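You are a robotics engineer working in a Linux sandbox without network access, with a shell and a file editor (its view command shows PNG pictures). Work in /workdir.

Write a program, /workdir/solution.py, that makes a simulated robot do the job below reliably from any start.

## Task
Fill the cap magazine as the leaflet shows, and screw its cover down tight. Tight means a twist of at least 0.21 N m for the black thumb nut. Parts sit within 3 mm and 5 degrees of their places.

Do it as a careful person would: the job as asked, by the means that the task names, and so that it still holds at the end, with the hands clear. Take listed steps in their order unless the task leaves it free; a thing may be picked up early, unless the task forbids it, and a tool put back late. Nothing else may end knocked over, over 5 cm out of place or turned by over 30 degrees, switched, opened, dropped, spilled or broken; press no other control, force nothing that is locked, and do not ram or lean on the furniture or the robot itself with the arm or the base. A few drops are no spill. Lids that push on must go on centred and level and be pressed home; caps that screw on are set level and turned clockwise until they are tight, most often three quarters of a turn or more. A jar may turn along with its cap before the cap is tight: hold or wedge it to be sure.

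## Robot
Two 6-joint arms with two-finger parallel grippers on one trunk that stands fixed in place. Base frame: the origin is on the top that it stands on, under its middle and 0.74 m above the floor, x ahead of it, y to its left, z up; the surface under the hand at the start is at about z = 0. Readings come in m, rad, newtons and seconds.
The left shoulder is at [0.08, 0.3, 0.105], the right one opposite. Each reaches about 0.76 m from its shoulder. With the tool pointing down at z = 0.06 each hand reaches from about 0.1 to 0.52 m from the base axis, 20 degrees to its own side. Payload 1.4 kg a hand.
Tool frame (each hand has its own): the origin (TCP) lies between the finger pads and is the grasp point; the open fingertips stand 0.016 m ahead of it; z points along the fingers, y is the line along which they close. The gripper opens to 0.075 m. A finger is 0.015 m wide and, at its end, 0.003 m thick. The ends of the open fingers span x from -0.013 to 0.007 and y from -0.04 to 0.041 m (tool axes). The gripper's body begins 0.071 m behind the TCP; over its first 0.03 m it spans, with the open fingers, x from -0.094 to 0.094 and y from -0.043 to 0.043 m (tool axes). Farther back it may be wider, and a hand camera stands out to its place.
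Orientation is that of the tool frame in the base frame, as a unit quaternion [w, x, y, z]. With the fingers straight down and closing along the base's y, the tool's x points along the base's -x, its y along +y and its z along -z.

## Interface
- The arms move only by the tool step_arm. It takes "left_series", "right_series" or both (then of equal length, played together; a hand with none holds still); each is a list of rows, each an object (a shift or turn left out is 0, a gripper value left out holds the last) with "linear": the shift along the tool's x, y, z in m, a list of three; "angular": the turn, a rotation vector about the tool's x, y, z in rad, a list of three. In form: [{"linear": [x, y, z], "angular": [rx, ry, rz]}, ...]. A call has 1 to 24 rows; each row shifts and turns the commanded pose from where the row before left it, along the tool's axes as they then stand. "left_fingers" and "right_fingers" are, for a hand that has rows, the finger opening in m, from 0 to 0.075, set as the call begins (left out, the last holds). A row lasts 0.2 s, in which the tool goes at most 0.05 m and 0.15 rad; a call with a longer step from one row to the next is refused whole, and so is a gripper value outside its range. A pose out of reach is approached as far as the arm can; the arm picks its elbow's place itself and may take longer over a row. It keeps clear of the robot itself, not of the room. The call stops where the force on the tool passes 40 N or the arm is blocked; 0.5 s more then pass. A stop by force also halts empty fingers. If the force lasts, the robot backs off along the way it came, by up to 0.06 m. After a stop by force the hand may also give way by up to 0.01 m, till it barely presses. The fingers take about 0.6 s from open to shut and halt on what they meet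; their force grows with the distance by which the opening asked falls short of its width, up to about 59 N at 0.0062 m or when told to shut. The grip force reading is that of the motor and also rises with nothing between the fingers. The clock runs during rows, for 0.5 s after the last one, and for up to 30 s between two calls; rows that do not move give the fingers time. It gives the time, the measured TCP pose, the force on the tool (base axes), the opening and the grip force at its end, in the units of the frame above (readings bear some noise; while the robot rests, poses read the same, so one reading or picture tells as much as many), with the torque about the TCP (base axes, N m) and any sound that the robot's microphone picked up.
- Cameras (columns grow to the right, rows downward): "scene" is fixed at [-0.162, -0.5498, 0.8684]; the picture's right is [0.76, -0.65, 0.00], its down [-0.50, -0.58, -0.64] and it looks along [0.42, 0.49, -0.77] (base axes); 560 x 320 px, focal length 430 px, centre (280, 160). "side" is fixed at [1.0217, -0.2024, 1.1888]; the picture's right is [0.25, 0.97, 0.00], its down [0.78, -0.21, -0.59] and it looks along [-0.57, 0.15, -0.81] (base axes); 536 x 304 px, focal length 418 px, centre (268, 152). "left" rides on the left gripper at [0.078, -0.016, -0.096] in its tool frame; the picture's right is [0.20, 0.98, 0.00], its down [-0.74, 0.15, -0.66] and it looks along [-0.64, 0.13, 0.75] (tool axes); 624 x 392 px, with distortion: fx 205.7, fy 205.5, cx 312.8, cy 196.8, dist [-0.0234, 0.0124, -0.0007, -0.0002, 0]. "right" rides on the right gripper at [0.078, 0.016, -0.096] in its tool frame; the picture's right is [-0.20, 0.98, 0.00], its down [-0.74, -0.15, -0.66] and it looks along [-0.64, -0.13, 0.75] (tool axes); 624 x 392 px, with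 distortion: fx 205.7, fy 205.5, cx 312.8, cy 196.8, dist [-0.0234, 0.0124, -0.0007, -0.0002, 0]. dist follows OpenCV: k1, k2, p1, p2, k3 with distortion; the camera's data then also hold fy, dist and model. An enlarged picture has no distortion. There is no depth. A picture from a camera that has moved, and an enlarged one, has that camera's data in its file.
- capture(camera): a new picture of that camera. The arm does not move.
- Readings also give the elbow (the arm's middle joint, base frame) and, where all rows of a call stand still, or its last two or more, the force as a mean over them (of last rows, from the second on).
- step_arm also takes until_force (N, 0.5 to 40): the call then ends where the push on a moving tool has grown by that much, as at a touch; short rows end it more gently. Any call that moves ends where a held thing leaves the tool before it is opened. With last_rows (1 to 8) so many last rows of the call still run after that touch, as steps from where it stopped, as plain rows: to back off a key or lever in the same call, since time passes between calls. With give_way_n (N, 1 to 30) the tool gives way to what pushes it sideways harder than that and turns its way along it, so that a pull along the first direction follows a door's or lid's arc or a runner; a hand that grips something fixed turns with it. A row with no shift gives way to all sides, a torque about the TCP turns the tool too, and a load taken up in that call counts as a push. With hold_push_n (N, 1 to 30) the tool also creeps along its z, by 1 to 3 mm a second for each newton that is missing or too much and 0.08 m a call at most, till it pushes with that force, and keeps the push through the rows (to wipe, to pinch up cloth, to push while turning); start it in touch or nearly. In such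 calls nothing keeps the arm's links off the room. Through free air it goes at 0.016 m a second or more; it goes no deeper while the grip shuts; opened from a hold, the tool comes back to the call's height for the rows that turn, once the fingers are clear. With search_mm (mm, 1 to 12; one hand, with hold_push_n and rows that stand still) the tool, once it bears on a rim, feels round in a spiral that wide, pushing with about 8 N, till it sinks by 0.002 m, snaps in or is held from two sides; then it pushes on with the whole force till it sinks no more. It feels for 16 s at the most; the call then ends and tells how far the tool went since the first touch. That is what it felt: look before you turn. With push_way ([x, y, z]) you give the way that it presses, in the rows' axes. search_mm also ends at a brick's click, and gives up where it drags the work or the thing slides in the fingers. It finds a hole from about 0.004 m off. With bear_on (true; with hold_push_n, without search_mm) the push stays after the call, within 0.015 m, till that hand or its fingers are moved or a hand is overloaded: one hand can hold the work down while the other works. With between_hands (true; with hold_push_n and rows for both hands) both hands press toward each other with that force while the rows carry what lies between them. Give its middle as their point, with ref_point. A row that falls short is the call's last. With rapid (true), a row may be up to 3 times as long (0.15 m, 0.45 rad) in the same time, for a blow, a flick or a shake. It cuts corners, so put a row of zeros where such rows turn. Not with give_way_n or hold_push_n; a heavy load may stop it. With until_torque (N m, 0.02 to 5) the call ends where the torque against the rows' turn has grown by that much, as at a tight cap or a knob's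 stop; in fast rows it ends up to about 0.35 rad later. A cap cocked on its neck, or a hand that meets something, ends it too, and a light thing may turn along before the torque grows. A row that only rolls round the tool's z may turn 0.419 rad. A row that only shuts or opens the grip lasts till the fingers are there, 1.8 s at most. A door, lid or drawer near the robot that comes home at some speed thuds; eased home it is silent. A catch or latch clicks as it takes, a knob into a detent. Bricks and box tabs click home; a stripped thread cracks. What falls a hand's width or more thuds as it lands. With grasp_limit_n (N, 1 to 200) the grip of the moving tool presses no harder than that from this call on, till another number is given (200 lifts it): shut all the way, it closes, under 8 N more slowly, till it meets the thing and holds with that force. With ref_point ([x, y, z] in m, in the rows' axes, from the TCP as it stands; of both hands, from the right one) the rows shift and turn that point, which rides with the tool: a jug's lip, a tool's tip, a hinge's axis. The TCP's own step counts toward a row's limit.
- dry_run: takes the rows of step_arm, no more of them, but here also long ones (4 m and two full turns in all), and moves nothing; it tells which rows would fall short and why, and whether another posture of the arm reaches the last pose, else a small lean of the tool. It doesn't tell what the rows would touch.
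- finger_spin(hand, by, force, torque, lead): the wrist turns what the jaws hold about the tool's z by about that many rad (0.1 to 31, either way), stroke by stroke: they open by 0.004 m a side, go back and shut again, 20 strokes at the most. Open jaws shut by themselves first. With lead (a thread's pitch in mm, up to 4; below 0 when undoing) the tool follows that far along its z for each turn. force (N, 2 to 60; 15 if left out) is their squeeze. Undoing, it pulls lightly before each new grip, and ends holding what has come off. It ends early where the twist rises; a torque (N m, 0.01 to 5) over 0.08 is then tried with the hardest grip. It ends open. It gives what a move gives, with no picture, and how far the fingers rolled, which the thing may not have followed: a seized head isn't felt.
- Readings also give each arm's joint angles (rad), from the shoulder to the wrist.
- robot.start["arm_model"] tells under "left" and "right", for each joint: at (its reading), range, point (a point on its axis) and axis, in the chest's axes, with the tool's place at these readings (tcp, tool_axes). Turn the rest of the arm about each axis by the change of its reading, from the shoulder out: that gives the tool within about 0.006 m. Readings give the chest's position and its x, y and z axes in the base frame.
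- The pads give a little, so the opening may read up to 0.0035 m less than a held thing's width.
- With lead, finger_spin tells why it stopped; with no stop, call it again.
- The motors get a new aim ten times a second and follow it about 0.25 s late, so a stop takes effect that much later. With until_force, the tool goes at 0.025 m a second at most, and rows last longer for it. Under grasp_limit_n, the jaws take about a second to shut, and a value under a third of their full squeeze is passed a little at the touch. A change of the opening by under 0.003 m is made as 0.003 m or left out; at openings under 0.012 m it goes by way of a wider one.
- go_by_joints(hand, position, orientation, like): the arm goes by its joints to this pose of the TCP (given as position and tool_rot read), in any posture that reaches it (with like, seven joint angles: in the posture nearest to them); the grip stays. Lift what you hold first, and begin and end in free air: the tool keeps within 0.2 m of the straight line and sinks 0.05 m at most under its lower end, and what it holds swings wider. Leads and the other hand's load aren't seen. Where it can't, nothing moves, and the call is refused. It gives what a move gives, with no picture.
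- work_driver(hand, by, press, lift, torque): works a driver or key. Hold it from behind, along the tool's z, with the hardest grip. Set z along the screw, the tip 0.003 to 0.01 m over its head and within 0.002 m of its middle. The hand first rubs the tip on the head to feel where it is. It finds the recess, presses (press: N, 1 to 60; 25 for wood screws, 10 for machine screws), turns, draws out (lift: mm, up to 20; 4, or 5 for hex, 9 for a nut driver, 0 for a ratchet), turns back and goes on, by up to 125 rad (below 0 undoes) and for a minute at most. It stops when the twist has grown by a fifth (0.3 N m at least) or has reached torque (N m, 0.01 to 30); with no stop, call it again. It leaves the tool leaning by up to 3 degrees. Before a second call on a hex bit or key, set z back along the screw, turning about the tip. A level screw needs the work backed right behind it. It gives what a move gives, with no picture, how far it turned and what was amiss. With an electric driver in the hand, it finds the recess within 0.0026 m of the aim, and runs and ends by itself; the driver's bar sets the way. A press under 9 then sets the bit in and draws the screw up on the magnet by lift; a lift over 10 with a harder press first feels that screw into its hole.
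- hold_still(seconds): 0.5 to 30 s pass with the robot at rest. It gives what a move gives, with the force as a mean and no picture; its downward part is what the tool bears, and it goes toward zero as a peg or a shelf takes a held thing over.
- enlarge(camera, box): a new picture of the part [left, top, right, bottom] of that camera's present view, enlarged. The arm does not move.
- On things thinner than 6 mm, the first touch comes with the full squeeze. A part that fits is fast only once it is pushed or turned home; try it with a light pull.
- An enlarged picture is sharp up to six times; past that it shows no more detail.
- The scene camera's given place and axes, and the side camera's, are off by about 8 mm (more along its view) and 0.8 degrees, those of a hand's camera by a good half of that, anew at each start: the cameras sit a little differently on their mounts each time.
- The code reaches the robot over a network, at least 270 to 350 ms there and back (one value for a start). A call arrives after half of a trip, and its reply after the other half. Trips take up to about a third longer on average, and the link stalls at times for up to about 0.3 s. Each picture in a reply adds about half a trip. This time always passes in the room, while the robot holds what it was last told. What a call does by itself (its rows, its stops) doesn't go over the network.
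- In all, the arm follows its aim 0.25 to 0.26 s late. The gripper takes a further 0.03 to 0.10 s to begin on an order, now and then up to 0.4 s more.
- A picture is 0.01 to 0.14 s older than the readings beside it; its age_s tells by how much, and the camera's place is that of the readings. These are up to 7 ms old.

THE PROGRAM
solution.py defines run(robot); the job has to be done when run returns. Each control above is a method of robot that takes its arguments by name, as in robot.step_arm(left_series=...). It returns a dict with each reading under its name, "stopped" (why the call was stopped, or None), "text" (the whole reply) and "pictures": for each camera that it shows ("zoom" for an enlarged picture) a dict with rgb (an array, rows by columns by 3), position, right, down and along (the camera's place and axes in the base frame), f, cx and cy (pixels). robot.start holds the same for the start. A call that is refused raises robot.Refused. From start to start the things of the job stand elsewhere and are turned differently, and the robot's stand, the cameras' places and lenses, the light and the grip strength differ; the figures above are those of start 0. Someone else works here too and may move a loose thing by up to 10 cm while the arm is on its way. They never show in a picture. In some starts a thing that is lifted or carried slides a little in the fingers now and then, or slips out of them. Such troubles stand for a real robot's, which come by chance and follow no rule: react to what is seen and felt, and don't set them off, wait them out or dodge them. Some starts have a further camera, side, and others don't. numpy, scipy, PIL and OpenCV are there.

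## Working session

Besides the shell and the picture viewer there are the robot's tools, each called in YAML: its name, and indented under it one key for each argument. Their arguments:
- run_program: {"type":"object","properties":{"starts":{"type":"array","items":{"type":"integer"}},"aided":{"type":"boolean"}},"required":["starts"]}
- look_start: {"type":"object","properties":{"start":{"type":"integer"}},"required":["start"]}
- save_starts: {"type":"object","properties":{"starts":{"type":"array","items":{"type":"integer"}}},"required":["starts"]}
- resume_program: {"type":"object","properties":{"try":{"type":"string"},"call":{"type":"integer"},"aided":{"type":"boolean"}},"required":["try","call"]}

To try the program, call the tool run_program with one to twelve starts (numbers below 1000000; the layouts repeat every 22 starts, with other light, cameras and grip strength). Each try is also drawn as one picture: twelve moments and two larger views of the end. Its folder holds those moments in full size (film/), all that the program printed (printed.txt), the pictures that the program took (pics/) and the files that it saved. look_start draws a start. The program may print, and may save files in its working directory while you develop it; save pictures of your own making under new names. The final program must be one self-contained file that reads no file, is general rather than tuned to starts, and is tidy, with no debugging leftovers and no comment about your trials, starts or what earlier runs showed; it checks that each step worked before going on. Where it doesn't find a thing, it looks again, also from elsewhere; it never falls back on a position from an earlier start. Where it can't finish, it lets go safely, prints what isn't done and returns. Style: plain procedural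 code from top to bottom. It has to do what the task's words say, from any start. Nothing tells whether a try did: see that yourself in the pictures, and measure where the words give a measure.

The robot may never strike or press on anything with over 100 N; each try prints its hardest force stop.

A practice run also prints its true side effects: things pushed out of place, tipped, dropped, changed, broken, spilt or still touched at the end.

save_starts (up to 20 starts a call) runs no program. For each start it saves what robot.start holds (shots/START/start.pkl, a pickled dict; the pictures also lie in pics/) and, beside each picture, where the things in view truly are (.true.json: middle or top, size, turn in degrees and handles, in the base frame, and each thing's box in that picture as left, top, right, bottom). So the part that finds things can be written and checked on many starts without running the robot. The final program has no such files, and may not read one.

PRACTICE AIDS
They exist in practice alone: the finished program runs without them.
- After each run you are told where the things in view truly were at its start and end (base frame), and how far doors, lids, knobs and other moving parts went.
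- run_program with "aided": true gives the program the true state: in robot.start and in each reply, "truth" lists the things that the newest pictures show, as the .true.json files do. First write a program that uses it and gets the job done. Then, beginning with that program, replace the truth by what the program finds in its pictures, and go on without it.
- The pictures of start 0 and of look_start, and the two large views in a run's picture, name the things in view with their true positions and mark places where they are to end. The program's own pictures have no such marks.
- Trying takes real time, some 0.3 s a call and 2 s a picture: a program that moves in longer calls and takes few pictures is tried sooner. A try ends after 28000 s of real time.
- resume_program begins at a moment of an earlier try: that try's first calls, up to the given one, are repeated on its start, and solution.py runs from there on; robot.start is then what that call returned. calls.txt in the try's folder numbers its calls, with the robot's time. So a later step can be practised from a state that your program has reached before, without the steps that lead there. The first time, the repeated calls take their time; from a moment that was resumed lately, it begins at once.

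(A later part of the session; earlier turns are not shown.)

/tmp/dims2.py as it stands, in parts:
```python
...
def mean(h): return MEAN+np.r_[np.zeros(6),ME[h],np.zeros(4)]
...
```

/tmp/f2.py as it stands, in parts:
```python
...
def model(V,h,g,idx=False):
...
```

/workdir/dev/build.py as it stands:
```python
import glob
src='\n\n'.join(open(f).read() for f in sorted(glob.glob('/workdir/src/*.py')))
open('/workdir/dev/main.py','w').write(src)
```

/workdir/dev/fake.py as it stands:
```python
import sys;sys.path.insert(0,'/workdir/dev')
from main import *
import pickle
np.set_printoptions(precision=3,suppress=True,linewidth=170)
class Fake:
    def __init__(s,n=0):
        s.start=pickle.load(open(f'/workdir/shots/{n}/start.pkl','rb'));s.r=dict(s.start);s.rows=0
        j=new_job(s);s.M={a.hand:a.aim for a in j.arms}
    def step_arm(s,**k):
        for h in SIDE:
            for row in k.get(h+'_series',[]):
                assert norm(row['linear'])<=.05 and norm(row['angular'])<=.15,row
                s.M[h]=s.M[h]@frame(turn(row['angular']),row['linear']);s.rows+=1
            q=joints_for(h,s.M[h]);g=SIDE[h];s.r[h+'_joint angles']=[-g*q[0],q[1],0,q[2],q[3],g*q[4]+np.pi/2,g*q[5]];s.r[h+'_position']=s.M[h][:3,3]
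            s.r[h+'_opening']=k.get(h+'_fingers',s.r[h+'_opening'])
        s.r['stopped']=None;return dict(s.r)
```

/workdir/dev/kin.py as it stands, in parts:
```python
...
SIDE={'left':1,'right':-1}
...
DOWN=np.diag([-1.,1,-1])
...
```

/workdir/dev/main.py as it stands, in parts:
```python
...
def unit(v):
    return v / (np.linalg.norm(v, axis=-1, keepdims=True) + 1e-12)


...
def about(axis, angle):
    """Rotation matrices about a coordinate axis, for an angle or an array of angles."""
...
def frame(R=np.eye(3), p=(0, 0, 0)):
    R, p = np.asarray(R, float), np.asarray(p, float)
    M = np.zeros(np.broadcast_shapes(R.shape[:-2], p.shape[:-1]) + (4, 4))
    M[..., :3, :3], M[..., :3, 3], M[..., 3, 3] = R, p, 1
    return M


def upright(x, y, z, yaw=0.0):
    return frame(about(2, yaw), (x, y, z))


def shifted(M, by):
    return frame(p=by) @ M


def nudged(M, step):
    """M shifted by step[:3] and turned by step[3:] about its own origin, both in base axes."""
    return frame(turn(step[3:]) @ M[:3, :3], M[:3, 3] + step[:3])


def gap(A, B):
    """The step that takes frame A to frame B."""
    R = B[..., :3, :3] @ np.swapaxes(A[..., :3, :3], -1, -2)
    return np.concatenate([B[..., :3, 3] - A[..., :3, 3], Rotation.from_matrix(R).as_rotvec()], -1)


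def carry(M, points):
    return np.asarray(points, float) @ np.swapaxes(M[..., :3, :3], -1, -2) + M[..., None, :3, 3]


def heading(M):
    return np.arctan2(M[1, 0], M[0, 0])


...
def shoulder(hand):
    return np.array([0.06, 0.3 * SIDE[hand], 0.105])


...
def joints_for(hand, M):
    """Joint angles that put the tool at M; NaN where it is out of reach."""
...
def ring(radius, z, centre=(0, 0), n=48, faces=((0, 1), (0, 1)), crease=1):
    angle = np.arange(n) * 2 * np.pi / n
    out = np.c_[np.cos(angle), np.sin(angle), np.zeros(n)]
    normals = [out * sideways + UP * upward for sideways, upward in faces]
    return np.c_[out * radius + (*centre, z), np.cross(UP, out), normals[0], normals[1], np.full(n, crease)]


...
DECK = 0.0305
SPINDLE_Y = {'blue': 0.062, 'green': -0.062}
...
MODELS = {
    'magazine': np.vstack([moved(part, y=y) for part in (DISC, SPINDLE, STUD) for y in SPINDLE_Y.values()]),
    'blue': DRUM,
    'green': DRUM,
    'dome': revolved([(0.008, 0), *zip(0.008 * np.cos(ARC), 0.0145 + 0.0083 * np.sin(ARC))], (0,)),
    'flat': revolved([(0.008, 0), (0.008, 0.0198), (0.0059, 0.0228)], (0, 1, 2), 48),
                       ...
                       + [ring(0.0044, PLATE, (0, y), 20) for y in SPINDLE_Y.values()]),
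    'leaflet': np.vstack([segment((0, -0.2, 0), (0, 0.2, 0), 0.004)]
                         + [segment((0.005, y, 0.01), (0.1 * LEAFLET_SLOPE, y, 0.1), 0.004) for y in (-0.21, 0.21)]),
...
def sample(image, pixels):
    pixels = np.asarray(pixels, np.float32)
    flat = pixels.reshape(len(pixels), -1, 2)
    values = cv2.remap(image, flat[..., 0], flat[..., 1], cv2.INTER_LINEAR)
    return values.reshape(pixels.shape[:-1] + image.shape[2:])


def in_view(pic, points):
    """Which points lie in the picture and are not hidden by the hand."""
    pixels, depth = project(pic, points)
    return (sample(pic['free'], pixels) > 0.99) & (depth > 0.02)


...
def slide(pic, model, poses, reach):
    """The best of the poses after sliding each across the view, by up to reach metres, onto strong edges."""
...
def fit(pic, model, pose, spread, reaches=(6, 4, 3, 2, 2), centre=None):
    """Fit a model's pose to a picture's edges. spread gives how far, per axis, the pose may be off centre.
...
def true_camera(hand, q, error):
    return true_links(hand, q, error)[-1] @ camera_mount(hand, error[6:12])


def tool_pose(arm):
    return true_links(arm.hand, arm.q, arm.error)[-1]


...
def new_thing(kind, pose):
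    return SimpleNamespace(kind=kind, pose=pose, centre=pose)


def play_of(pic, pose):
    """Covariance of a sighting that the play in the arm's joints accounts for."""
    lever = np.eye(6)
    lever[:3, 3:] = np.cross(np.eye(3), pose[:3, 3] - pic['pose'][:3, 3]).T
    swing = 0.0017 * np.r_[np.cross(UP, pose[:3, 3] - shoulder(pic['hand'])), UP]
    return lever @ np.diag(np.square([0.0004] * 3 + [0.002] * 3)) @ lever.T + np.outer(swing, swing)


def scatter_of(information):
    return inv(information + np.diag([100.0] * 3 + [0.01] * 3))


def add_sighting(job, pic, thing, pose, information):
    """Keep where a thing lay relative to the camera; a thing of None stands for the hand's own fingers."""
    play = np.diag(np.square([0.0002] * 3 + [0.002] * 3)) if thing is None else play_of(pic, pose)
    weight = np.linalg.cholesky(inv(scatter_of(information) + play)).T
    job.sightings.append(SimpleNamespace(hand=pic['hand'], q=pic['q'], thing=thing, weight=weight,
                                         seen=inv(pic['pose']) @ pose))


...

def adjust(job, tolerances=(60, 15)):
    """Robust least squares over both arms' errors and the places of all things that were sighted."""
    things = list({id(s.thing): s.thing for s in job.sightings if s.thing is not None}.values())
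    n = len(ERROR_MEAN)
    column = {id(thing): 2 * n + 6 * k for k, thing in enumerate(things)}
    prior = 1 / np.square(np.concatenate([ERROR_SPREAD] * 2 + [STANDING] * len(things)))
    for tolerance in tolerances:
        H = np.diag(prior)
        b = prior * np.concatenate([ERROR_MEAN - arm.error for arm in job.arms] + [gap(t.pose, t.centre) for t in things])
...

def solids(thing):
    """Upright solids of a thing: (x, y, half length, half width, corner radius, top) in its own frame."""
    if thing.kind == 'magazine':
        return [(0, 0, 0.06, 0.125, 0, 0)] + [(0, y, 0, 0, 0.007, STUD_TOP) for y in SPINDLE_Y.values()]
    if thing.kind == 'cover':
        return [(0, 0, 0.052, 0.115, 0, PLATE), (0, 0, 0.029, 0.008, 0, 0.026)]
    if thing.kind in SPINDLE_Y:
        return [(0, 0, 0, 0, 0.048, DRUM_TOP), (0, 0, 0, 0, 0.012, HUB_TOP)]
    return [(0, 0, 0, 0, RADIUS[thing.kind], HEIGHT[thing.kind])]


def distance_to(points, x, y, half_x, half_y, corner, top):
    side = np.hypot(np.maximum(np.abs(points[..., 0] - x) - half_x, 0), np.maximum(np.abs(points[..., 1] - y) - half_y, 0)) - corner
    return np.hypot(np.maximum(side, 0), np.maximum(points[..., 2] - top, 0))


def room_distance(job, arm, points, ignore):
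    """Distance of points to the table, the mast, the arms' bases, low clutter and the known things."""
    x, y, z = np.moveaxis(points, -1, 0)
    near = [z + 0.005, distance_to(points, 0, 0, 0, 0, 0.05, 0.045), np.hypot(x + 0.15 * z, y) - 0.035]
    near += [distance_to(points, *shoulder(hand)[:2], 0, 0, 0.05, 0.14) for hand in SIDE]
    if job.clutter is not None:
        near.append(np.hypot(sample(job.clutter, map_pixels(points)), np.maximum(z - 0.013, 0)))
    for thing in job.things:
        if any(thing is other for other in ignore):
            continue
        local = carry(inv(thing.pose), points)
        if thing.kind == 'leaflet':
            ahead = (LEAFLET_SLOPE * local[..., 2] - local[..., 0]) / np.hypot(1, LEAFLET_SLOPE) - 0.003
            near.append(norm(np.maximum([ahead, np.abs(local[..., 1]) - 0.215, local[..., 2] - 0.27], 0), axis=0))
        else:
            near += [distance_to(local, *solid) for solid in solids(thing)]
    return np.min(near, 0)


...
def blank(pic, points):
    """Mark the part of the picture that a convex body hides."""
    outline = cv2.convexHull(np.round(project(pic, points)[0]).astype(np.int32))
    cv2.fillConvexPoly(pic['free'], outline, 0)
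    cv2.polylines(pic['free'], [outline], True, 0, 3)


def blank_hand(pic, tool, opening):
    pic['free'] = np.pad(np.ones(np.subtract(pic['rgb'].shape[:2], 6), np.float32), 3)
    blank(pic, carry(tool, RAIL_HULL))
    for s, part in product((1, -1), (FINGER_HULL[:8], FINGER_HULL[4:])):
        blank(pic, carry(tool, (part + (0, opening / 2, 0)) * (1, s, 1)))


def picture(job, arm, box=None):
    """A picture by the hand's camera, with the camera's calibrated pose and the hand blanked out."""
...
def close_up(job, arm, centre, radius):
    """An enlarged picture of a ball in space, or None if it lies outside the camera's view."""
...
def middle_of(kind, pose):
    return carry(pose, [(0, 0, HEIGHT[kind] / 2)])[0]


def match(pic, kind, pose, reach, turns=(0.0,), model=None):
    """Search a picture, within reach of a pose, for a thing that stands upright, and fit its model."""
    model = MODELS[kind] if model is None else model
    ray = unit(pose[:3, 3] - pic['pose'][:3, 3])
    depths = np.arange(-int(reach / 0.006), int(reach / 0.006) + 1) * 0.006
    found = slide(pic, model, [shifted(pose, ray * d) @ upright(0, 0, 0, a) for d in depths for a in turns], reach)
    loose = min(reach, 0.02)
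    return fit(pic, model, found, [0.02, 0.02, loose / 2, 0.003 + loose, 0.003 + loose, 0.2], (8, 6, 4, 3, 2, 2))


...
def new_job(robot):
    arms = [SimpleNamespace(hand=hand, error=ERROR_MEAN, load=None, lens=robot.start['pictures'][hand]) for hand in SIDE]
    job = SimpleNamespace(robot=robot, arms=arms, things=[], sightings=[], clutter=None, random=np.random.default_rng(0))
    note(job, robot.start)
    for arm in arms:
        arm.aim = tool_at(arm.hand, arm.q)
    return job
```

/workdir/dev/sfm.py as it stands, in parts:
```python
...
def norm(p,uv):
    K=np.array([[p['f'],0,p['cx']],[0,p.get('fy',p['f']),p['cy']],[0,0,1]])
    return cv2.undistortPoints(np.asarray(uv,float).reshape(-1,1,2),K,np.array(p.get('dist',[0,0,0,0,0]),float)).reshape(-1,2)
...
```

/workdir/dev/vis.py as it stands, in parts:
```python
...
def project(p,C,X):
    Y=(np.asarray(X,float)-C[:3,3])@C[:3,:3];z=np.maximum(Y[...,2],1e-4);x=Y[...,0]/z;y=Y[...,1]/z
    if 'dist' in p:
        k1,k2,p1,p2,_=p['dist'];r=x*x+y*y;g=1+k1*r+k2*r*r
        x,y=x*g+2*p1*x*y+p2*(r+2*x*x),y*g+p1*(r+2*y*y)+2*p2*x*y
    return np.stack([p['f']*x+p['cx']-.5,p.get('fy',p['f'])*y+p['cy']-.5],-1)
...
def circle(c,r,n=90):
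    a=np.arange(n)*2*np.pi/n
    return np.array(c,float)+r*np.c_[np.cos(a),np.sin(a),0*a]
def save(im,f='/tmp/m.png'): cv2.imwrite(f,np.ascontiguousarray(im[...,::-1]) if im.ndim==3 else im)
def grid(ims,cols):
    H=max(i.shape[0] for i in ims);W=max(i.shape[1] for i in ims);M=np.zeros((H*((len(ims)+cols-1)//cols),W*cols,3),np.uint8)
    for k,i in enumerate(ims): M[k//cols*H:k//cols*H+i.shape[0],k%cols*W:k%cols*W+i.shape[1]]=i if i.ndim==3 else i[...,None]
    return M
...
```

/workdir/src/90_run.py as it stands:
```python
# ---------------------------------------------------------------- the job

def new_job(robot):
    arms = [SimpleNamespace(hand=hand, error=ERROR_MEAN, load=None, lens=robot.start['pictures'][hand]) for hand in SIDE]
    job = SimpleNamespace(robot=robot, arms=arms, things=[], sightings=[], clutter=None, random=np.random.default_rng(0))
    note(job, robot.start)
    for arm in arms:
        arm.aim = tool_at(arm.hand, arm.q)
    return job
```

View /tmp/m.png

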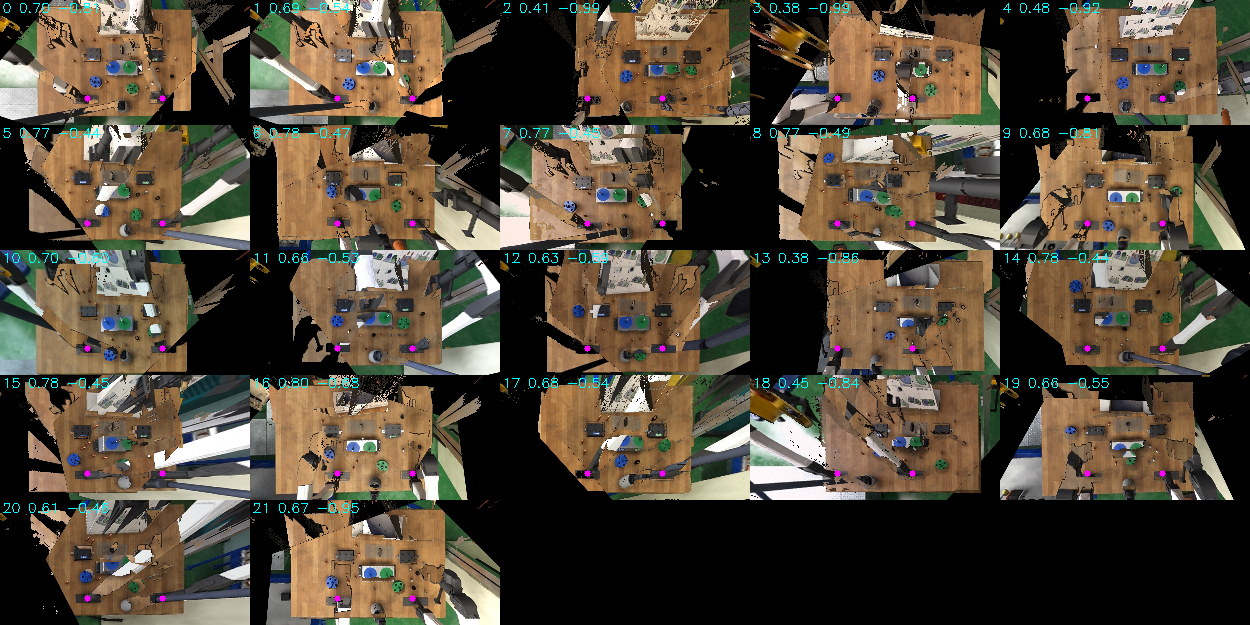

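View /workdir/runs/010_start8/film.png

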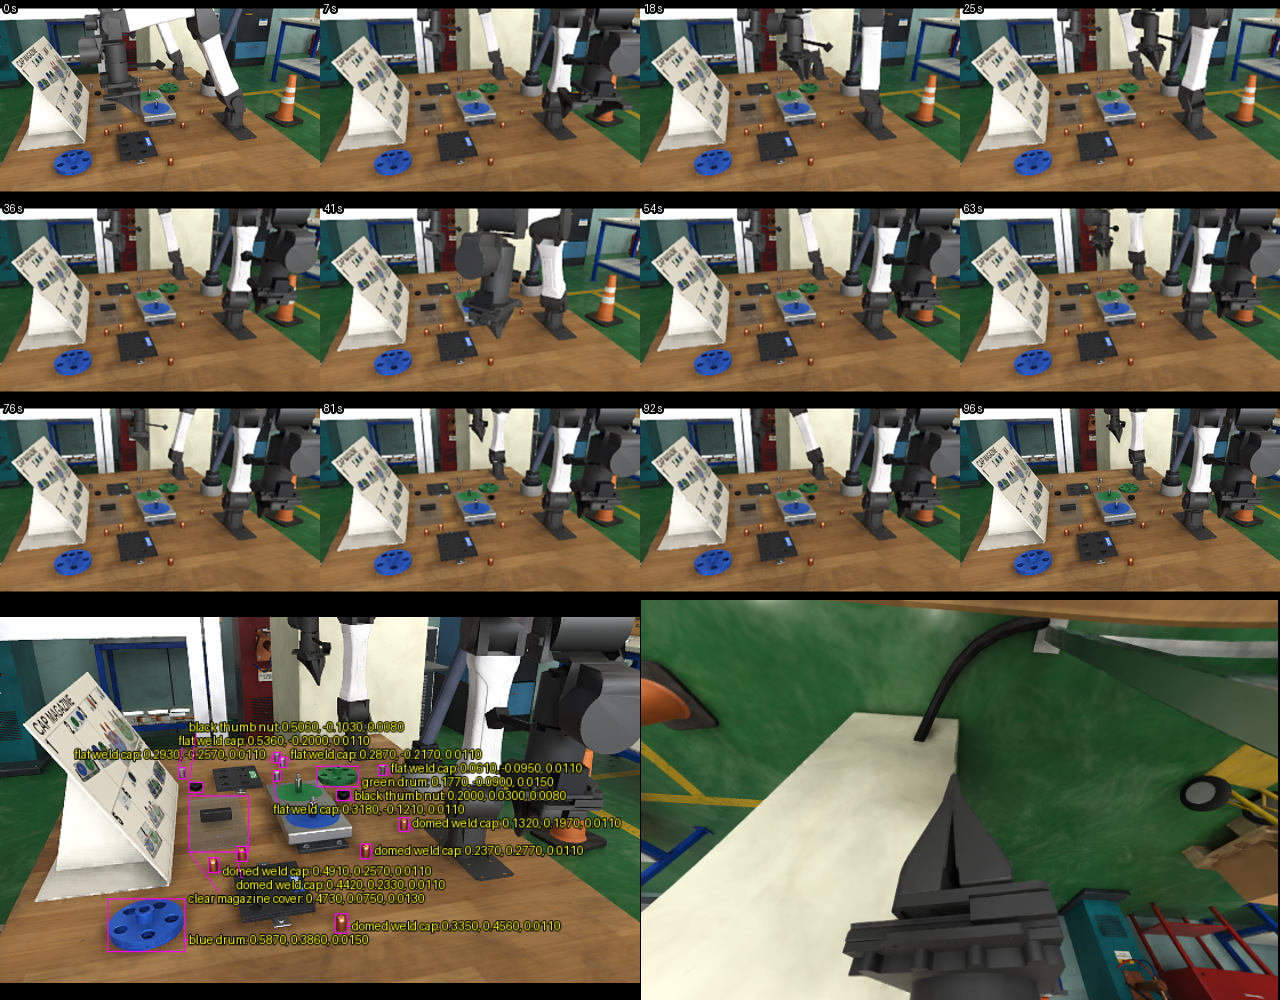

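```bash
cd /workdir && cat > src/75_survey.py <<'E'
# ---------------------------------------------------------------- finding the things

# Viewpoints: swing toward the arm's own side, distance from its base, height, roll and outward tilt.
FIRST_VIEWS = [(0.6, 0.25, 0.16, -0.6, 0.0), (0.0, 0.24, 0.16, 0.5, 0.1), (-0.2, 0.3, 0.15, -0.6, 0.0),
               (-0.6, 0.25, 0.16, -0.4, 0.0), (-1.0, 0.25, 0.16, 0.7, 0.1)]
ALL_VIEWS = [(-1.3, 0.2, 0.16, 0, 0), (-0.6, 0.17, 0.16, 0, 0), (0.05, 0.17, 0.16, 0, 0), (0.7, 0.17, 0.16, 0, 0),
             (1.3, 0.17, 0.16, 0, 0), (1.0, 0.37, 0.15, 0, 0.15), (0.5, 0.37, 0.15, 0, 0.15), (0.05, 0.37, 0.15, 0, 0.15),
             (-0.4, 0.37, 0.15, 0, 0.15), (-0.85, 0.37, 0.15, 0, 0.15)]
CELL = 0.002
MAP_X, MAP_Y = np.arange(-0.1, 0.76, CELL), np.arange(-0.95, 0.95, CELL)
# For each kind of blob: its height, its radius, the ring that has to differ from it, the least contrast, what it may be.
BLOBS = {'blue': (0.02, 0.044, (0.058, 0.07), 0.5, ['blue']), 'green': (0.02, 0.044, (0.058, 0.07), 0.5, ['green']),
         'bar': (0.02, 0.008, (0.042, 0.05), 0.75, ['cover']), 'dark': (0.013, 0.011, (0.023, 0.03), 0.55, ['nut']),
         'copper': (0.013, 0.007, (0.016, 0.022), 0.35, ['dome']), 'grey': (0.022, 0.005, (0.013, 0.019), 0.3, ['flat'])}


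def viewpoint(arm, view):
    swing, radius, height, roll, tilt = view
    s = SIDE[arm.hand]
    base = upright(*shoulder(arm.hand)[:2], 0, swing * s)
    return joints_for(arm.hand, base @ frame(about(1, -tilt) @ about(2, roll * s) @ DOWN, (radius, 0, height)))


def map_pixels(points):
    return (points[..., 1::-1] - (MAP_Y[0], MAP_X[0])) / CELL


def from_above(pic, image, z):
    """An image laid onto the map at a height, and where on the map it is seen steeply enough."""
    points = np.dstack([*np.meshgrid(MAP_X, MAP_Y, indexing='ij'), np.full((len(MAP_X), len(MAP_Y)), z)])
    pixels, depth = project(pic, points)
    eye = pic['pose'][:3, 3]
    steep = norm(points[..., :2] - eye[:2], axis=2) < 2.2 * (eye[2] - z)
    return sample(image, pixels), steep & (depth > 0.02) & (sample(pic['free'], pixels) > 0.99)


def colours(job, pic):
    """Masks of the colours that matter, judged against the colour of the wooden top."""
    rgb = cv2.GaussianBlur(pic['rgb'].astype(np.float32), (0, 0), 0.6) + 8
    light = rgb.mean(2)
    red, yellow = np.log(rgb[..., 0] / rgb[..., 1]), np.log(rgb[..., 1] / rgb[..., 2])
    woody = (red > 0.12) & (red < 0.6) & (yellow > 0.12)
    if woody.mean() > 0.05:
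        job.wood = [np.median(channel[woody]) for channel in (light, red, yellow)]
    wood_light, wood_red, wood_yellow = job.wood
    warmth = (red + yellow) / (wood_red + wood_yellow)
    masks = {'wood': (warmth > 0.4) & (red > 0.3 * wood_red) & (light > 0.4 * wood_light),
             'blue': (red + yellow < -0.35) & (yellow < -0.15), 'green': (red < -0.25) & (yellow > 0),
             'dark': (light < 0.62 * wood_light) & (np.abs(warmth) < 0.6), 'copper': red > wood_red + 0.17,
             'grey': np.clip(2.2 - 2.6 * np.abs(warmth), 0, 1), 'white': (light > wood_light) & (np.abs(warmth) < 0.45)}
    masks['bar'] = masks['dark']
    return {name: mask.astype(np.float32) for name, mask in masks.items()}


def ring_mean(image, inner, outer):
    steps = np.arange(-int(outer / CELL), int(outer / CELL) + 1) * CELL
    radius = np.hypot(*np.meshgrid(steps, steps))
    kernel = ((radius >= inner) & (radius <= outer)).astype(np.float32)
    return cv2.filter2D(image.astype(np.float32), -1, kernel / kernel.sum())


def blobs(job, pic, name):
    """Places of the isolated blobs of a colour, the clearest first."""
    z, radius, around, least, _ = BLOBS[name]
    mask, seen = from_above(pic, colours(job, pic)[name], z)
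    seen &= (MAP_Y > job.edges[0]) & (MAP_Y < job.edges[1])
    ring_seen = ring_mean(seen, *around)
    score = ring_mean(mask * seen, 0, radius) - ring_mean(mask * seen, *around) / np.maximum(ring_seen, 0.01)
    score = cv2.GaussianBlur(score * (ring_seen > 0.6), (0, 0), 0.8)
    places = []
    while score.max() > least and len(places) < 10:
        i, j = np.unravel_index(score.argmax(), score.shape)
        places.append(np.array([MAP_X[i], MAP_Y[j]]))
        cv2.circle(score, (int(j), int(i)), int(around[0] / CELL), 0, -1)
    return places


def chart(job):
    """From all overview pictures: where the table ends, where low clutter lies and where the leaflet stands."""
    counts = np.zeros((3, len(MAP_X), len(MAP_Y)), np.float32)
    for pic in job.overviews:
        arm = next(a for a in job.arms if a.hand == pic['hand'])
        pic['pose'] = true_camera(arm.hand, pic['q'], arm.error)
        masks = colours(job, pic)
        laid, seen = from_above(pic, np.dstack([masks['wood'], masks['white']]), 0)
        counts += np.array([seen, laid[..., 0] * seen, laid[..., 1] * seen])
    seen, wood, white = counts[0] > 0, *(counts[1:] / np.maximum(counts[0], 1))
    top = cv2.blur((np.sum(wood[MAP_X < 0.6], 0) / (np.sum(seen[MAP_X < 0.6], 0) + 15))[None], (9, 1))[0] > 0.2
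    job.edges = [np.max(MAP_Y[~top & (MAP_Y < -0.36)], initial=MAP_Y[0]), np.min(MAP_Y[~top & (MAP_Y > 0.36)], initial=MAP_Y[-1])]
    return seen, wood, white
E
cat > dev/fake2.py <<'E'
from fake import *
import kin,json
def truth(n):
    T={}
    import glob
    for f in glob.glob(f'/workdir/shots/{n%22}/pics/*.true.json'):
        d=json.load(open(f))
        for t in (d if isinstance(d,list) else d['things']): T[t['name'],tuple(t['centre'])]=t
    K={'blue drum':'blue','green drum':'green','domed weld cap':'dome','flat weld cap':'flat','clear magazine cover':'cover','black thumb nut':'nut','leaflet':'leaflet'}
    return [(K[t['name']],np.array(t['centre']),t['yaw']) for t in T.values() if t['name'] in K]
E
cat > /tmp/b.py <<'E'
import sys;sys.path.insert(0,'/workdir/dev')
from fake2 import *
import vis
ims=[]
for s in range(22):
    r=Fake(s);job=new_job(r);job.wood=[130,.33,.4];job.overviews=[]
    for arm in job.arms:
        p=dict(arm.lens,hand=arm.hand,q=arm.q,pose=true_camera(arm.hand,arm.q,arm.error));blank_hand(p,tool_pose(arm),arm.opening);job.overviews.append(p)
    seen,wood,white=chart(job);print(s,np.round(job.edges,2),round(job.edges[1]-job.edges[0],2),np.round(job.wood,2),end=' | ')
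    im=(np.dstack([wood,white,seen*.3])*255).astype(np.uint8)
    for y in job.edges: im[:,max(0,int((y-MAP_Y[0])/CELL)-2):int((y-MAP_Y[0])/CELL)+2]=(0,255,255)
    ims.append(cv2.resize(im[::-1,::-1],None,fx=.26,fy=.26,interpolation=cv2.INTER_AREA))
vis.save(vis.grid(ims,5))
E
sed -i 's/^PARKED.*//' src/75_survey.py; python3 dev/build.py; python3 /tmp/b.py
```

```text
0 [-0.56  0.64] 1.2 [159.08   0.32   0.47] | 1 [-0.55  0.67] 1.21 [132.28   0.3    0.42] | 2 [-0.84  0.41] 1.25 [117.28   0.35   0.48] | 3 [-0.74  0.38] 1.12 [97.03  0.32  0.41] | 4 [-0.74  0.49] 1.24 [110.8    0.25   0.37] | 5 [-0.44  0.71] 1.15 [109.04   0.26   0.43] | 6 [-0.45  0.72] 1.17 [117.99   0.3    0.45] | 7 [-0.44  0.73] 1.18 [122.22   0.24   0.37] | 8 [-0.43  0.72] 1.15 [140.51   0.29   0.44] | 9 [-0.53  0.68] 1.21 [139.33   0.24   0.45] | 10 [-0.48  0.71] 1.19 [116.69   0.26   0.43] | 11 [-0.52  0.62] 1.14 [124.59   0.25   0.34] | 12 [-0.59  0.64] 1.23 [115.07   0.32   0.44] | 13 [-0.74  0.39] 1.13 [142.09   0.24   0.36] | 14 [-0.45  0.73] 1.17 [117.4    0.3    0.43] | 15 [-0.46  0.71] 1.17 [126.29   0.27   0.43] | 16 [-0.44  0.73] 1.17 [156.35   0.25   0.42] | 17 [-0.54  0.69] 1.24 [111.11   0.29   0.47] | 18 [-0.75  0.39] 1.14 [107.94   0.29   0.36] | 19 [-0.54  0.64] 1.18 [109.9    0.32   0.43] | 20 [-0.44  0.73] 1.17 [122.2    0.3    0.41] | 21 [-0.54  0.68] 1.22 [136.97   0.27   0.42] | 
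```

View /tmp/m.png

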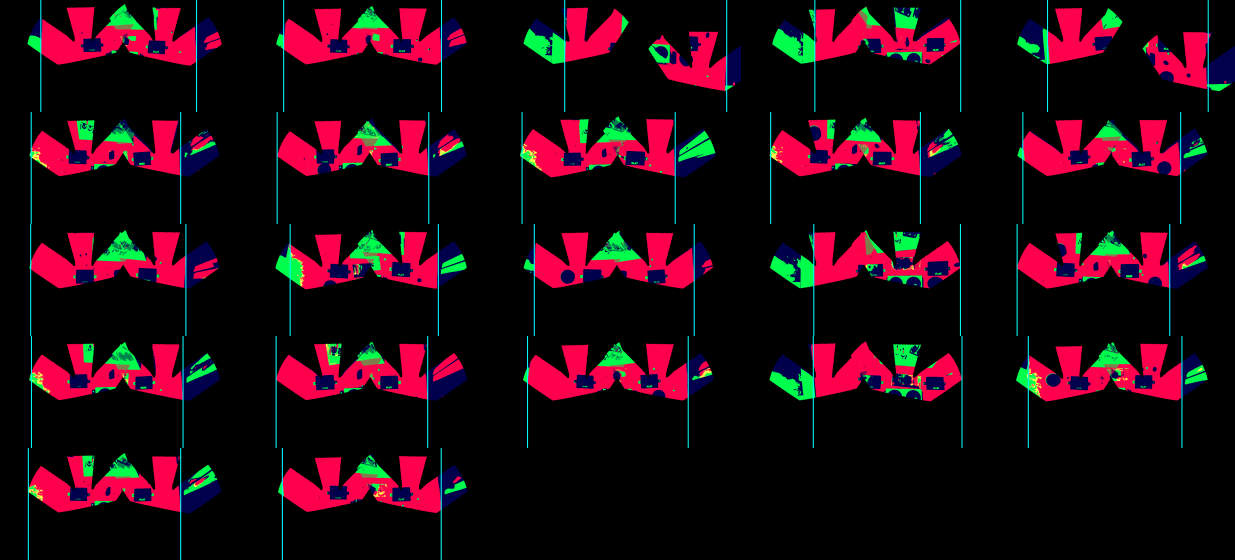

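```bash
cd /workdir && python3 - <<'E'
import re
def sub(f,a,b):
    s=open(f).read();assert a in s,(f,a);open(f,'w').write(s.replace(a,b))
s=open('src/20_models.py').read()
a=s.index("    'leaflet': np.vstack");s=s[:a]+'''}
RADIUS = {'magazine': 0.115, 'blue': 0.048, 'green': 0.048, 'dome': 0.008, 'flat': 0.008, 'nut': 0.015, 'cover': 0.12}
HEIGHT = {'magazine': 0.04, 'blue': 0.03, 'green': 0.03, 'dome': 0.023, 'flat': 0.023, 'nut': 0.015, 'cover': 0.026}
OBLONG = ('magazine', 'cover')
'''
open('src/20_models.py','w').write(s)
sub('src/40_calibrate.py','''    return SimpleNamespace(kind=kind, pose=pose, centre=pose)''','''    """A thing that stands upright at a pose; spin is the way that a round thing was last seen to be turned."""
    place = upright(*pose[:3, 3], heading(pose) if kind in (*OBLONG, 'leaflet') else 0)
    return SimpleNamespace(kind=kind, pose=place, centre=place, spin=heading(pose), loose=kind not in ('magazine', 'leaflet'))''')
sub('src/40_calibrate.py','''    weight = np.linalg''','''    if thing is not None and thing.kind not in OBLONG:
        pose, play = pose @ upright(0, 0, 0, -heading(pose)), play + np.diag([0, 0, 0, 0, 0, 1])
    weight = np.linalg''')
sub('src/40_calibrate.py',"tolerances=(60, 15)","tolerances=(1000, 100, 15)")
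sub('src/50_space.py',"np.hypot(x + 0.15 * z, y) - 0.035]","np.hypot(x + 0.15 * z, y) - 0.035,\n            y - min(job.edges[0] - 0.02, -0.39), max(job.edges[1] + 0.02, 0.39) - y]")
sub('src/50_space.py',"- 0.215,","- 0.222,")
sub('src/50_space.py','''def distance_to(''','''def hull(kind, pose, margin=0.001):
    """Points whose convex hull holds a thing."""
    around = ring(1, 0, n=16)[:, :2]
    outlines = [(np.sign(around.round(6)) * (a, b) + around * (corner + margin) + (x, y), top) for x, y, a, b, corner, top in solids(kind)]
    return carry(pose, np.vstack([np.c_[outline, np.full(16, z)] for outline, top in outlines for z in (-margin, top + margin)]))


def distance_to(''')
s=open('src/50_space.py').read()
a=s.index("def solids(");b=s.index("def hull(")
s=s[:a]+s[a:b].replace("thing.kind","kind").replace("def solids(thing)","def solids(kind)")+s[b:].replace("solids(thing)","solids(thing.kind)")
open('src/50_space.py','w').write(s)
s=open('src/70_look.py').read()
s=s[:s.index("def match(")]+'''def match(pic, kind, pose, reach, turns):
    """Search a picture, within reach of a pose, for a thing that stands upright, and fit its model."""
    ray = unit(pose[:3, 3] - pic['pose'][:3, 3])
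    depths = np.arange(-int(reach / 0.006), int(reach / 0.006) + 1) * 0.006
    if len(turns) > 1:
        pose = slide(pic, MODELS[kind], [pose @ upright(0, 0, 0, a) for a in turns], reach)
    pose = slide(pic, MODELS[kind], [shifted(pose, ray * d) for d in depths], reach)
    return fit(pic, MODELS[kind], pose, [0.02, 0.02, reach / 2, 3 * reach, 3 * reach, 0.2], (8, 6, 4, 3, 2, 2))


def sight(job, arm, thing, reach, guess=None, turns=(0.0,), least=0.55):
    """Look closely at a thing and refine its place. Returns its pose as seen from here, or None."""
    guess = thing.pose @ upright(0, 0, 0, thing.spin - heading(thing.pose)) if guess is None else guess
    pic = close_up(job, arm, middle_of(thing.kind, guess), 1.1 * max(RADIUS[thing.kind], 0.013) + reach)
    if pic is None:
        return None
    if arm.load is not None:
        blank_load(pic, arm.load.kind, tool_pose(arm) @ arm.load.pose)
    for other in job.things:
        if other is not thing and other.kind in ('dome', 'flat') and norm(other.pose[:2, 3] - guess[:2, 3]) < RADIUS[thing.kind]:
            blank(pic, hull(other.kind, other.pose))
    pose, information, share = match(pic, thing.kind, guess, reach, turns)
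    if share < least:
        return None
    thing.spin = heading(pose)
    if thing.kind in OBLONG:
        pose = pose @ upright(0, 0, 0, np.pi * round((heading(thing.pose) - thing.spin) / np.pi))
    add_sighting(job, pic, thing, pose, information)
    adjust(job)
    seen = true_camera(arm.hand, pic['q'], arm.error) @ inv(pic['pose']) @ pose
    level = thing.pose @ upright(0, 0, 0, 0 if thing.kind in OBLONG else heading(seen) - heading(thing.pose))
    play = play_of(pic, pose)
    return nudged(level, play @ np.linalg.solve(play + scatter_of(information), gap(level, seen)))


def blank_load(pic, kind, pose):
    """The clear cover hides things only with its handle."""
    points = hull(kind, pose)
    blank(pic, points[32:] if kind == 'cover' else points)
'''
open('src/70_look.py','w').write(s)
s=open('src/75_survey.py').read()
a=s.index("# For each kind of blob");b=s.index("def viewpoint")
s=s[:a]+'''# How each kind shows from above: a blob's colour, height and radius, the ring that differs from it, the least contrast.
BLOBS = {'blue': ('blue', 0.02, 0.044, (0.058, 0.07), 0.5), 'green': ('green', 0.02, 0.044, (0.058, 0.07), 0.5),
         'cover': ('dark', 0.02, 0.008, (0.044, 0.052), 0.75), 'nut': ('dark', 0.013, 0.011, (0.023, 0.03), 0.55),
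         'dome': ('copper', 0.013, 0.007, (0.016, 0.022), 0.35), 'flat': ('grey', 0.022, 0.005, (0.013, 0.019), 0.3)}
TURNS = {'blue': np.arange(-5, 5) * np.pi / 25, 'green': np.arange(-5, 5) * np.pi / 25, 'cover': np.arange(-20, 20) * np.pi / 40}
NEEDED = {'magazine': 1, 'blue': 1, 'green': 1, 'dome': 5, 'flat': 5, 'cover': 1, 'nut': 2}


'''+s[b:s.index("def colours")]+s[s.index("def colours"):s.index("def blobs")].replace("    masks['bar'] = masks['dark']\n","")+'''def blobs(job, pic, masks, kind):
    """Places of the isolated blobs that may be things of a kind, the clearest first."""
    colour, z, radius, around, least = BLOBS[kind]
    mask, seen = from_above(pic, masks[colour], z)
    seen &= (MAP_Y > job.edges[0]) & (MAP_Y < job.edges[1])
    ring_seen = ring_mean(seen, *around)
    score = ring_mean(mask * seen, 0, radius) - ring_mean(mask * seen, *around) / np.maximum(ring_seen, 0.01)
    score = cv2.GaussianBlur(score * (ring_seen > 0.6), (0, 0), 0.8)
    places = []
    while score.max() > least and len(places) < 12:
        i, j = np.unravel_index(score.argmax(), score.shape)
        places.append(np.array([MAP_X[i], MAP_Y[j]]))
        cv2.circle(score, (int(j), int(i)), int(around[0] / CELL), 0, -1)
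    return places


def on_wood(pic, masks, place, radius):
    """The share of a ring round a place that looks like the bare top."""
    points = ring(radius, 0.01, place)[:, :3]
    seen = in_view(pic, points)
    return np.sum(sample(masks['wood'], project(pic, points)[0]) * seen) / (seen.sum() + 1)


def of_kind(job, kind, loose=None):
    return [thing for thing in job.things if thing.kind == kind and loose in (None, thing.loose)]


def confirm(job, arm, kind, guess, gate):
    """Check a suspected thing in an enlarged picture; add it, or refine the known one within gate of it."""
    known = [t for t in of_kind(job, kind) if norm(t.pose[:2, 3] - guess[:2, 3]) < gate]
    thing = known[0] if known else new_thing(kind, guess)
    if known and (sum(s.thing is thing and s.hand == arm.hand for s in job.sightings) > (3 if gate > 0.02 else 1)):
        return
    if not known and kind != 'magazine' and room_distance(job, arm, carry(guess, [(0, 0, 0.02)]), ())[0] < 0.004:
        return
    if sight(job, arm, thing, 0.012, guess, TURNS.get(kind, (0.0,))) is not None and not known:
        job.things.append(thing)


def scan(job, arm, kinds):
    """Take an overview picture from here and confirm the things of these kinds that it suggests."""
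    pic = picture(job, arm)
    job.overviews.append(pic)
    masks = colours(job, pic)
    places = {kind: blobs(job, pic, masks, kind) for kind in kinds if kind in BLOBS}
    guesses = []
    for blue, green in product(places.get('blue', []), places.get('green', [])):
        if 'magazine' in kinds and abs(norm(blue - green) - 0.124) < 0.025 and on_wood(pic, masks, (blue + green) / 2, 0.035) < 0.2:
            guesses.append(('magazine', upright(*(blue + green) / 2, 0.02, np.arctan2(*(blue - green) * (-1, 1))), DECK))
    for kind, found in places.items():
        guesses += [(kind, upright(*place, BLOBS[kind][1]), 0.0) for place in found
                    if kind not in SPINDLE_Y or on_wood(pic, masks, place, 0.058) > 0.45]
    for kind, blob, z in guesses:
        blob = true_camera(arm.hand, pic['q'], arm.error) @ inv(pic['pose']) @ blob
        eye, height = pic['pose'][:3, 3], z if kind == 'magazine' else BLOBS[kind][1]
        x, y, _ = eye + (blob[:3, 3] - eye) * (height - eye[2]) / (blob[2, 3] - eye[2])
        confirm(job, arm, kind, upright(x, y, z, heading(blob)), 0.07 if NEEDED[kind] == 1 else 0.015)


def chart(job):
    """Lay all overview pictures onto the map, and find where the table ends. Returns what is seen, wood and white."""
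    counts = np.zeros((3, len(MAP_X), len(MAP_Y)), np.float32)
    for pic in job.overviews:
        arm = next(a for a in job.arms if a.hand == pic['hand'])
        pic = dict(pic, pose=true_camera(arm.hand, pic['q'], arm.error), free=pic['free'].copy())
        for thing in job.things:
            if thing.loose and project(pic, thing.pose[:3, 3])[1] > RADIUS[thing.kind]:
                blank(pic, hull(thing.kind, thing.pose, 0.003))
        masks = colours(job, pic)
        laid, seen = from_above(pic, np.dstack([masks['wood'], masks['white']]), 0)
        counts += np.array([seen, laid[..., 0] * seen, laid[..., 1] * seen])
    seen, wood, white = counts[0] > 0, *(counts[1:] / np.maximum(counts[0], 1))
    top = cv2.blur((np.sum(wood[MAP_X < 0.6], 0) / (np.sum(seen[MAP_X < 0.6], 0) + 15))[None], (9, 1))[0] > 0.2
    job.edges = [np.max(MAP_Y[~top & (MAP_Y < -0.36)], initial=MAP_Y[0]), np.min(MAP_Y[~top & (MAP_Y > 0.36)], initial=MAP_Y[-1])]
    return seen, wood, white


def chart_obstacles(job):
    """Find the leaflet's foot as a long border from wood to white, and take all else that is no wood as low clutter."""
    seen, wood, white = chart(job)
    across, along = np.meshgrid(np.arange(-40, 41) * CELL, np.arange(-115, 116) * CELL, indexing='ij')
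    best, foot = 0.3, None
    for yaw in np.arange(-0.3, 0.3, 0.02):
        x, y = np.cos(yaw) * across + np.sin(yaw) * along, np.cos(yaw) * along - np.sin(yaw) * across
        kernel = np.clip(x / CELL, -1, 1) * (np.abs(x) < 0.012) * (np.abs(y) < 0.21)
        score = cv2.filter2D(white - wood, -1, kernel / np.abs(kernel).sum())
        i, j = np.unravel_index(score.argmax(), score.shape)
        if score[i, j] > best:
            best, foot = score[i, j], upright(MAP_X[i], MAP_Y[j], 0, yaw)
    if foot is not None:
        job.things = [t for t in job.things if t.kind != 'leaflet'] + [new_thing('leaflet', foot)]
    clutter = cv2.morphologyEx((seen & (wood < 0.3)).astype(np.uint8), cv2.MORPH_OPEN, np.ones((3, 3)))
    job.clutter = cv2.distanceTransform(1 - clutter, cv2.DIST_L2, 5) * CELL
'''
open('src/75_survey.py','w').write(s)
sub('src/90_run.py',"random=np.random.default_rng(0))","random=np.random.default_rng(0),\n                          overviews=[], wood=[125, 0.28, 0.42])")
sub('src/90_run.py',"    return job","""        pic = dict(arm.lens, hand=arm.hand, q=arm.q, pose=true_camera(arm.hand, arm.q, arm.error))
        blank_hand(pic, tool_pose(arm), arm.opening)
        job.overviews.append(pic)
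    chart(job)
    return job""")
E
python3 dev/build.py
cat > /tmp/b.py <<'E'
import sys;sys.path.insert(0,'/workdir/dev')
from fake2 import *
import main,vis,time
ims=[]
for s in(3,8,10,13):
    old,log=pickle.load(open(f'runs/010_start{s}/log.pkl','rb'));r=Fake(s);job=new_job(r);job.sightings=old.sightings;adjust(job);T=truth(s);t0=time.time()
    cur={};cnt=[0]
    def pict(job,arm,box=None):
        p=dict(cur['p']);p.pop('edges',None);p['pose']=true_camera(arm.hand,p['q'],arm.error)
        if box is not None:
            cnt[0]+=1;k=2.5;p['rgb']=cv2.resize(p['rgb'],None,fx=k,fy=k,interpolation=cv2.INTER_CUBIC);p['free']=cv2.resize(p['free'],None,fx=k,fy=k)
            for n in('f','fy','cx','cy'): p[n]*=k
        else: p['free']=p['free'].copy()
        return p
    main.picture=pict
    for kinds,idx in((['magazine','blue','green','cover'],[0,1,2,3,14,15,16,17]),(['dome','flat','nut'],[*range(4,14),*range(18,28)])):
        for i in idx:
            p=log[i];arm=job.arms[i//14];arm.q=p['q'];cur['p']=p;scan(job,arm,kinds)
        chart(job);print(s,'zooms',cnt,np.round(job.edges,2),round(time.time()-t0))
    chart_obstacles(job)
    for t in job.things:
        c=[x for x in T if x[0]==t.kind]
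        if c: x=min(c,key=lambda x:norm(x[1][:2]-t.pose[:2,3]));print(t.kind,np.round((t.pose[:2,3]-x[1][:2])*1e3).astype(int),sum(q.thing is t for q in job.sightings),end='; ')
        else: print(t.kind,t.pose[:2,3],end='; ')
    print()
    seen,wood,white=chart(job);im=(np.dstack([wood,white,job.clutter==0])*255).astype(np.uint8)
    for t in job.things: cv2.circle(im,tuple(map_pixels(t.pose[:3,3]).astype(int)),int(RADIUS.get(t.kind,.01)/CELL),(255,255,255),1)
    ims.append(cv2.resize(im[::-1,::-1][:,60:],None,fx=.7,fy=.7,interpolation=cv2.INTER_AREA))
vis.save(vis.grid(ims,2))
E
python3 /tmp/b.py
```

```text
Still running in the background as job /tmp/bash_jobs.1000/8e08050b7a4f (pid 2541).
```

View /tmp/m.png

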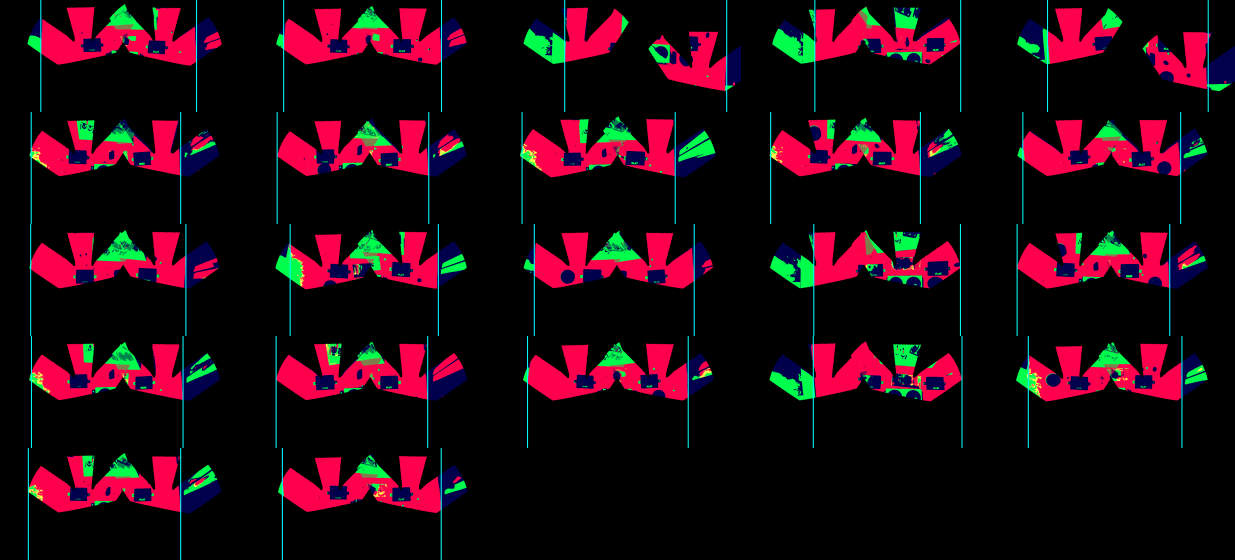

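```bash
cd /workdir && kill -- -$(cat /tmp/bash_jobs.1000/8e08050b7a4f/pid); cat /tmp/bash_jobs.1000/8e08050b7a4f/stdout | cut -c1-600; sed -i 's/for s in(3,8,10,13):/for s in map(int,sys.argv[1:]):/' /tmp/b.py; export OMP_NUM_THREADS=1 OPENBLAS_NUM_THREADS=1; timeout -s INT 60 python3 -u -m cProfile -s cumtime /tmp/b.py 8 2>&1 | grep -v '^ *$' | head -24 | cut -c1-400
```

```text
8 zooms [48] [-0.45  0.78] 59
         2068443 function calls (2053242 primitive calls) in 59.964 seconds
   Ordered by: cumulative time
   ncalls  tottime  percall  cumtime  percall filename:lineno(function)
    434/1    0.003    0.000   59.965   59.965 {built-in method builtins.exec}
        1    0.005    0.005   59.965   59.965 b.py:1(<module>)
        9    0.002    0.000   58.916    6.546 main.py:871(scan)
       48    0.002    0.000   57.321    1.194 main.py:859(confirm)
       48    0.001    0.000   57.309    1.194 main.py:739(sight)
       48    0.125    0.003   56.695    1.181 main.py:729(match)
       92   17.985    0.195   55.861    0.607 main.py:306(slide)
     4268    6.844    0.002   34.172    0.008 _linalg.py:2623(norm)
    30480   27.490    0.001   27.490    0.001 {method 'reduce' of 'numpy.ufunc' objects}
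       24    0.024    0.001    1.468    0.061 main.py:832(blobs)
      276    0.970    0.004    1.456    0.005 main.py:313(<genexpr>)
       64    0.002    0.000    1.115    0.017 __init__.py:1(<module>)
       38    0.128    0.003    0.898    0.024 main.py:799(from_above)
       72    0.005    0.000    0.871    0.012 main.py:825(ring_mean)
       72    0.852    0.012    0.852    0.012 {filter2D}
     9881    0.532    0.000    0.830    0.000 main.py:242(project)
      740    0.035    0.000    0.799    0.001 _arraypad_impl.py:544(pad)
     2048    0.078    0.000    0.727    0.000 main.py:269(showing)
       48    0.053    0.001    0.690    0.014 main.py:333(fit)
      740    0.587    0.001    0.607    0.001 _arraypad_impl.py:85(_pad_simple)
```

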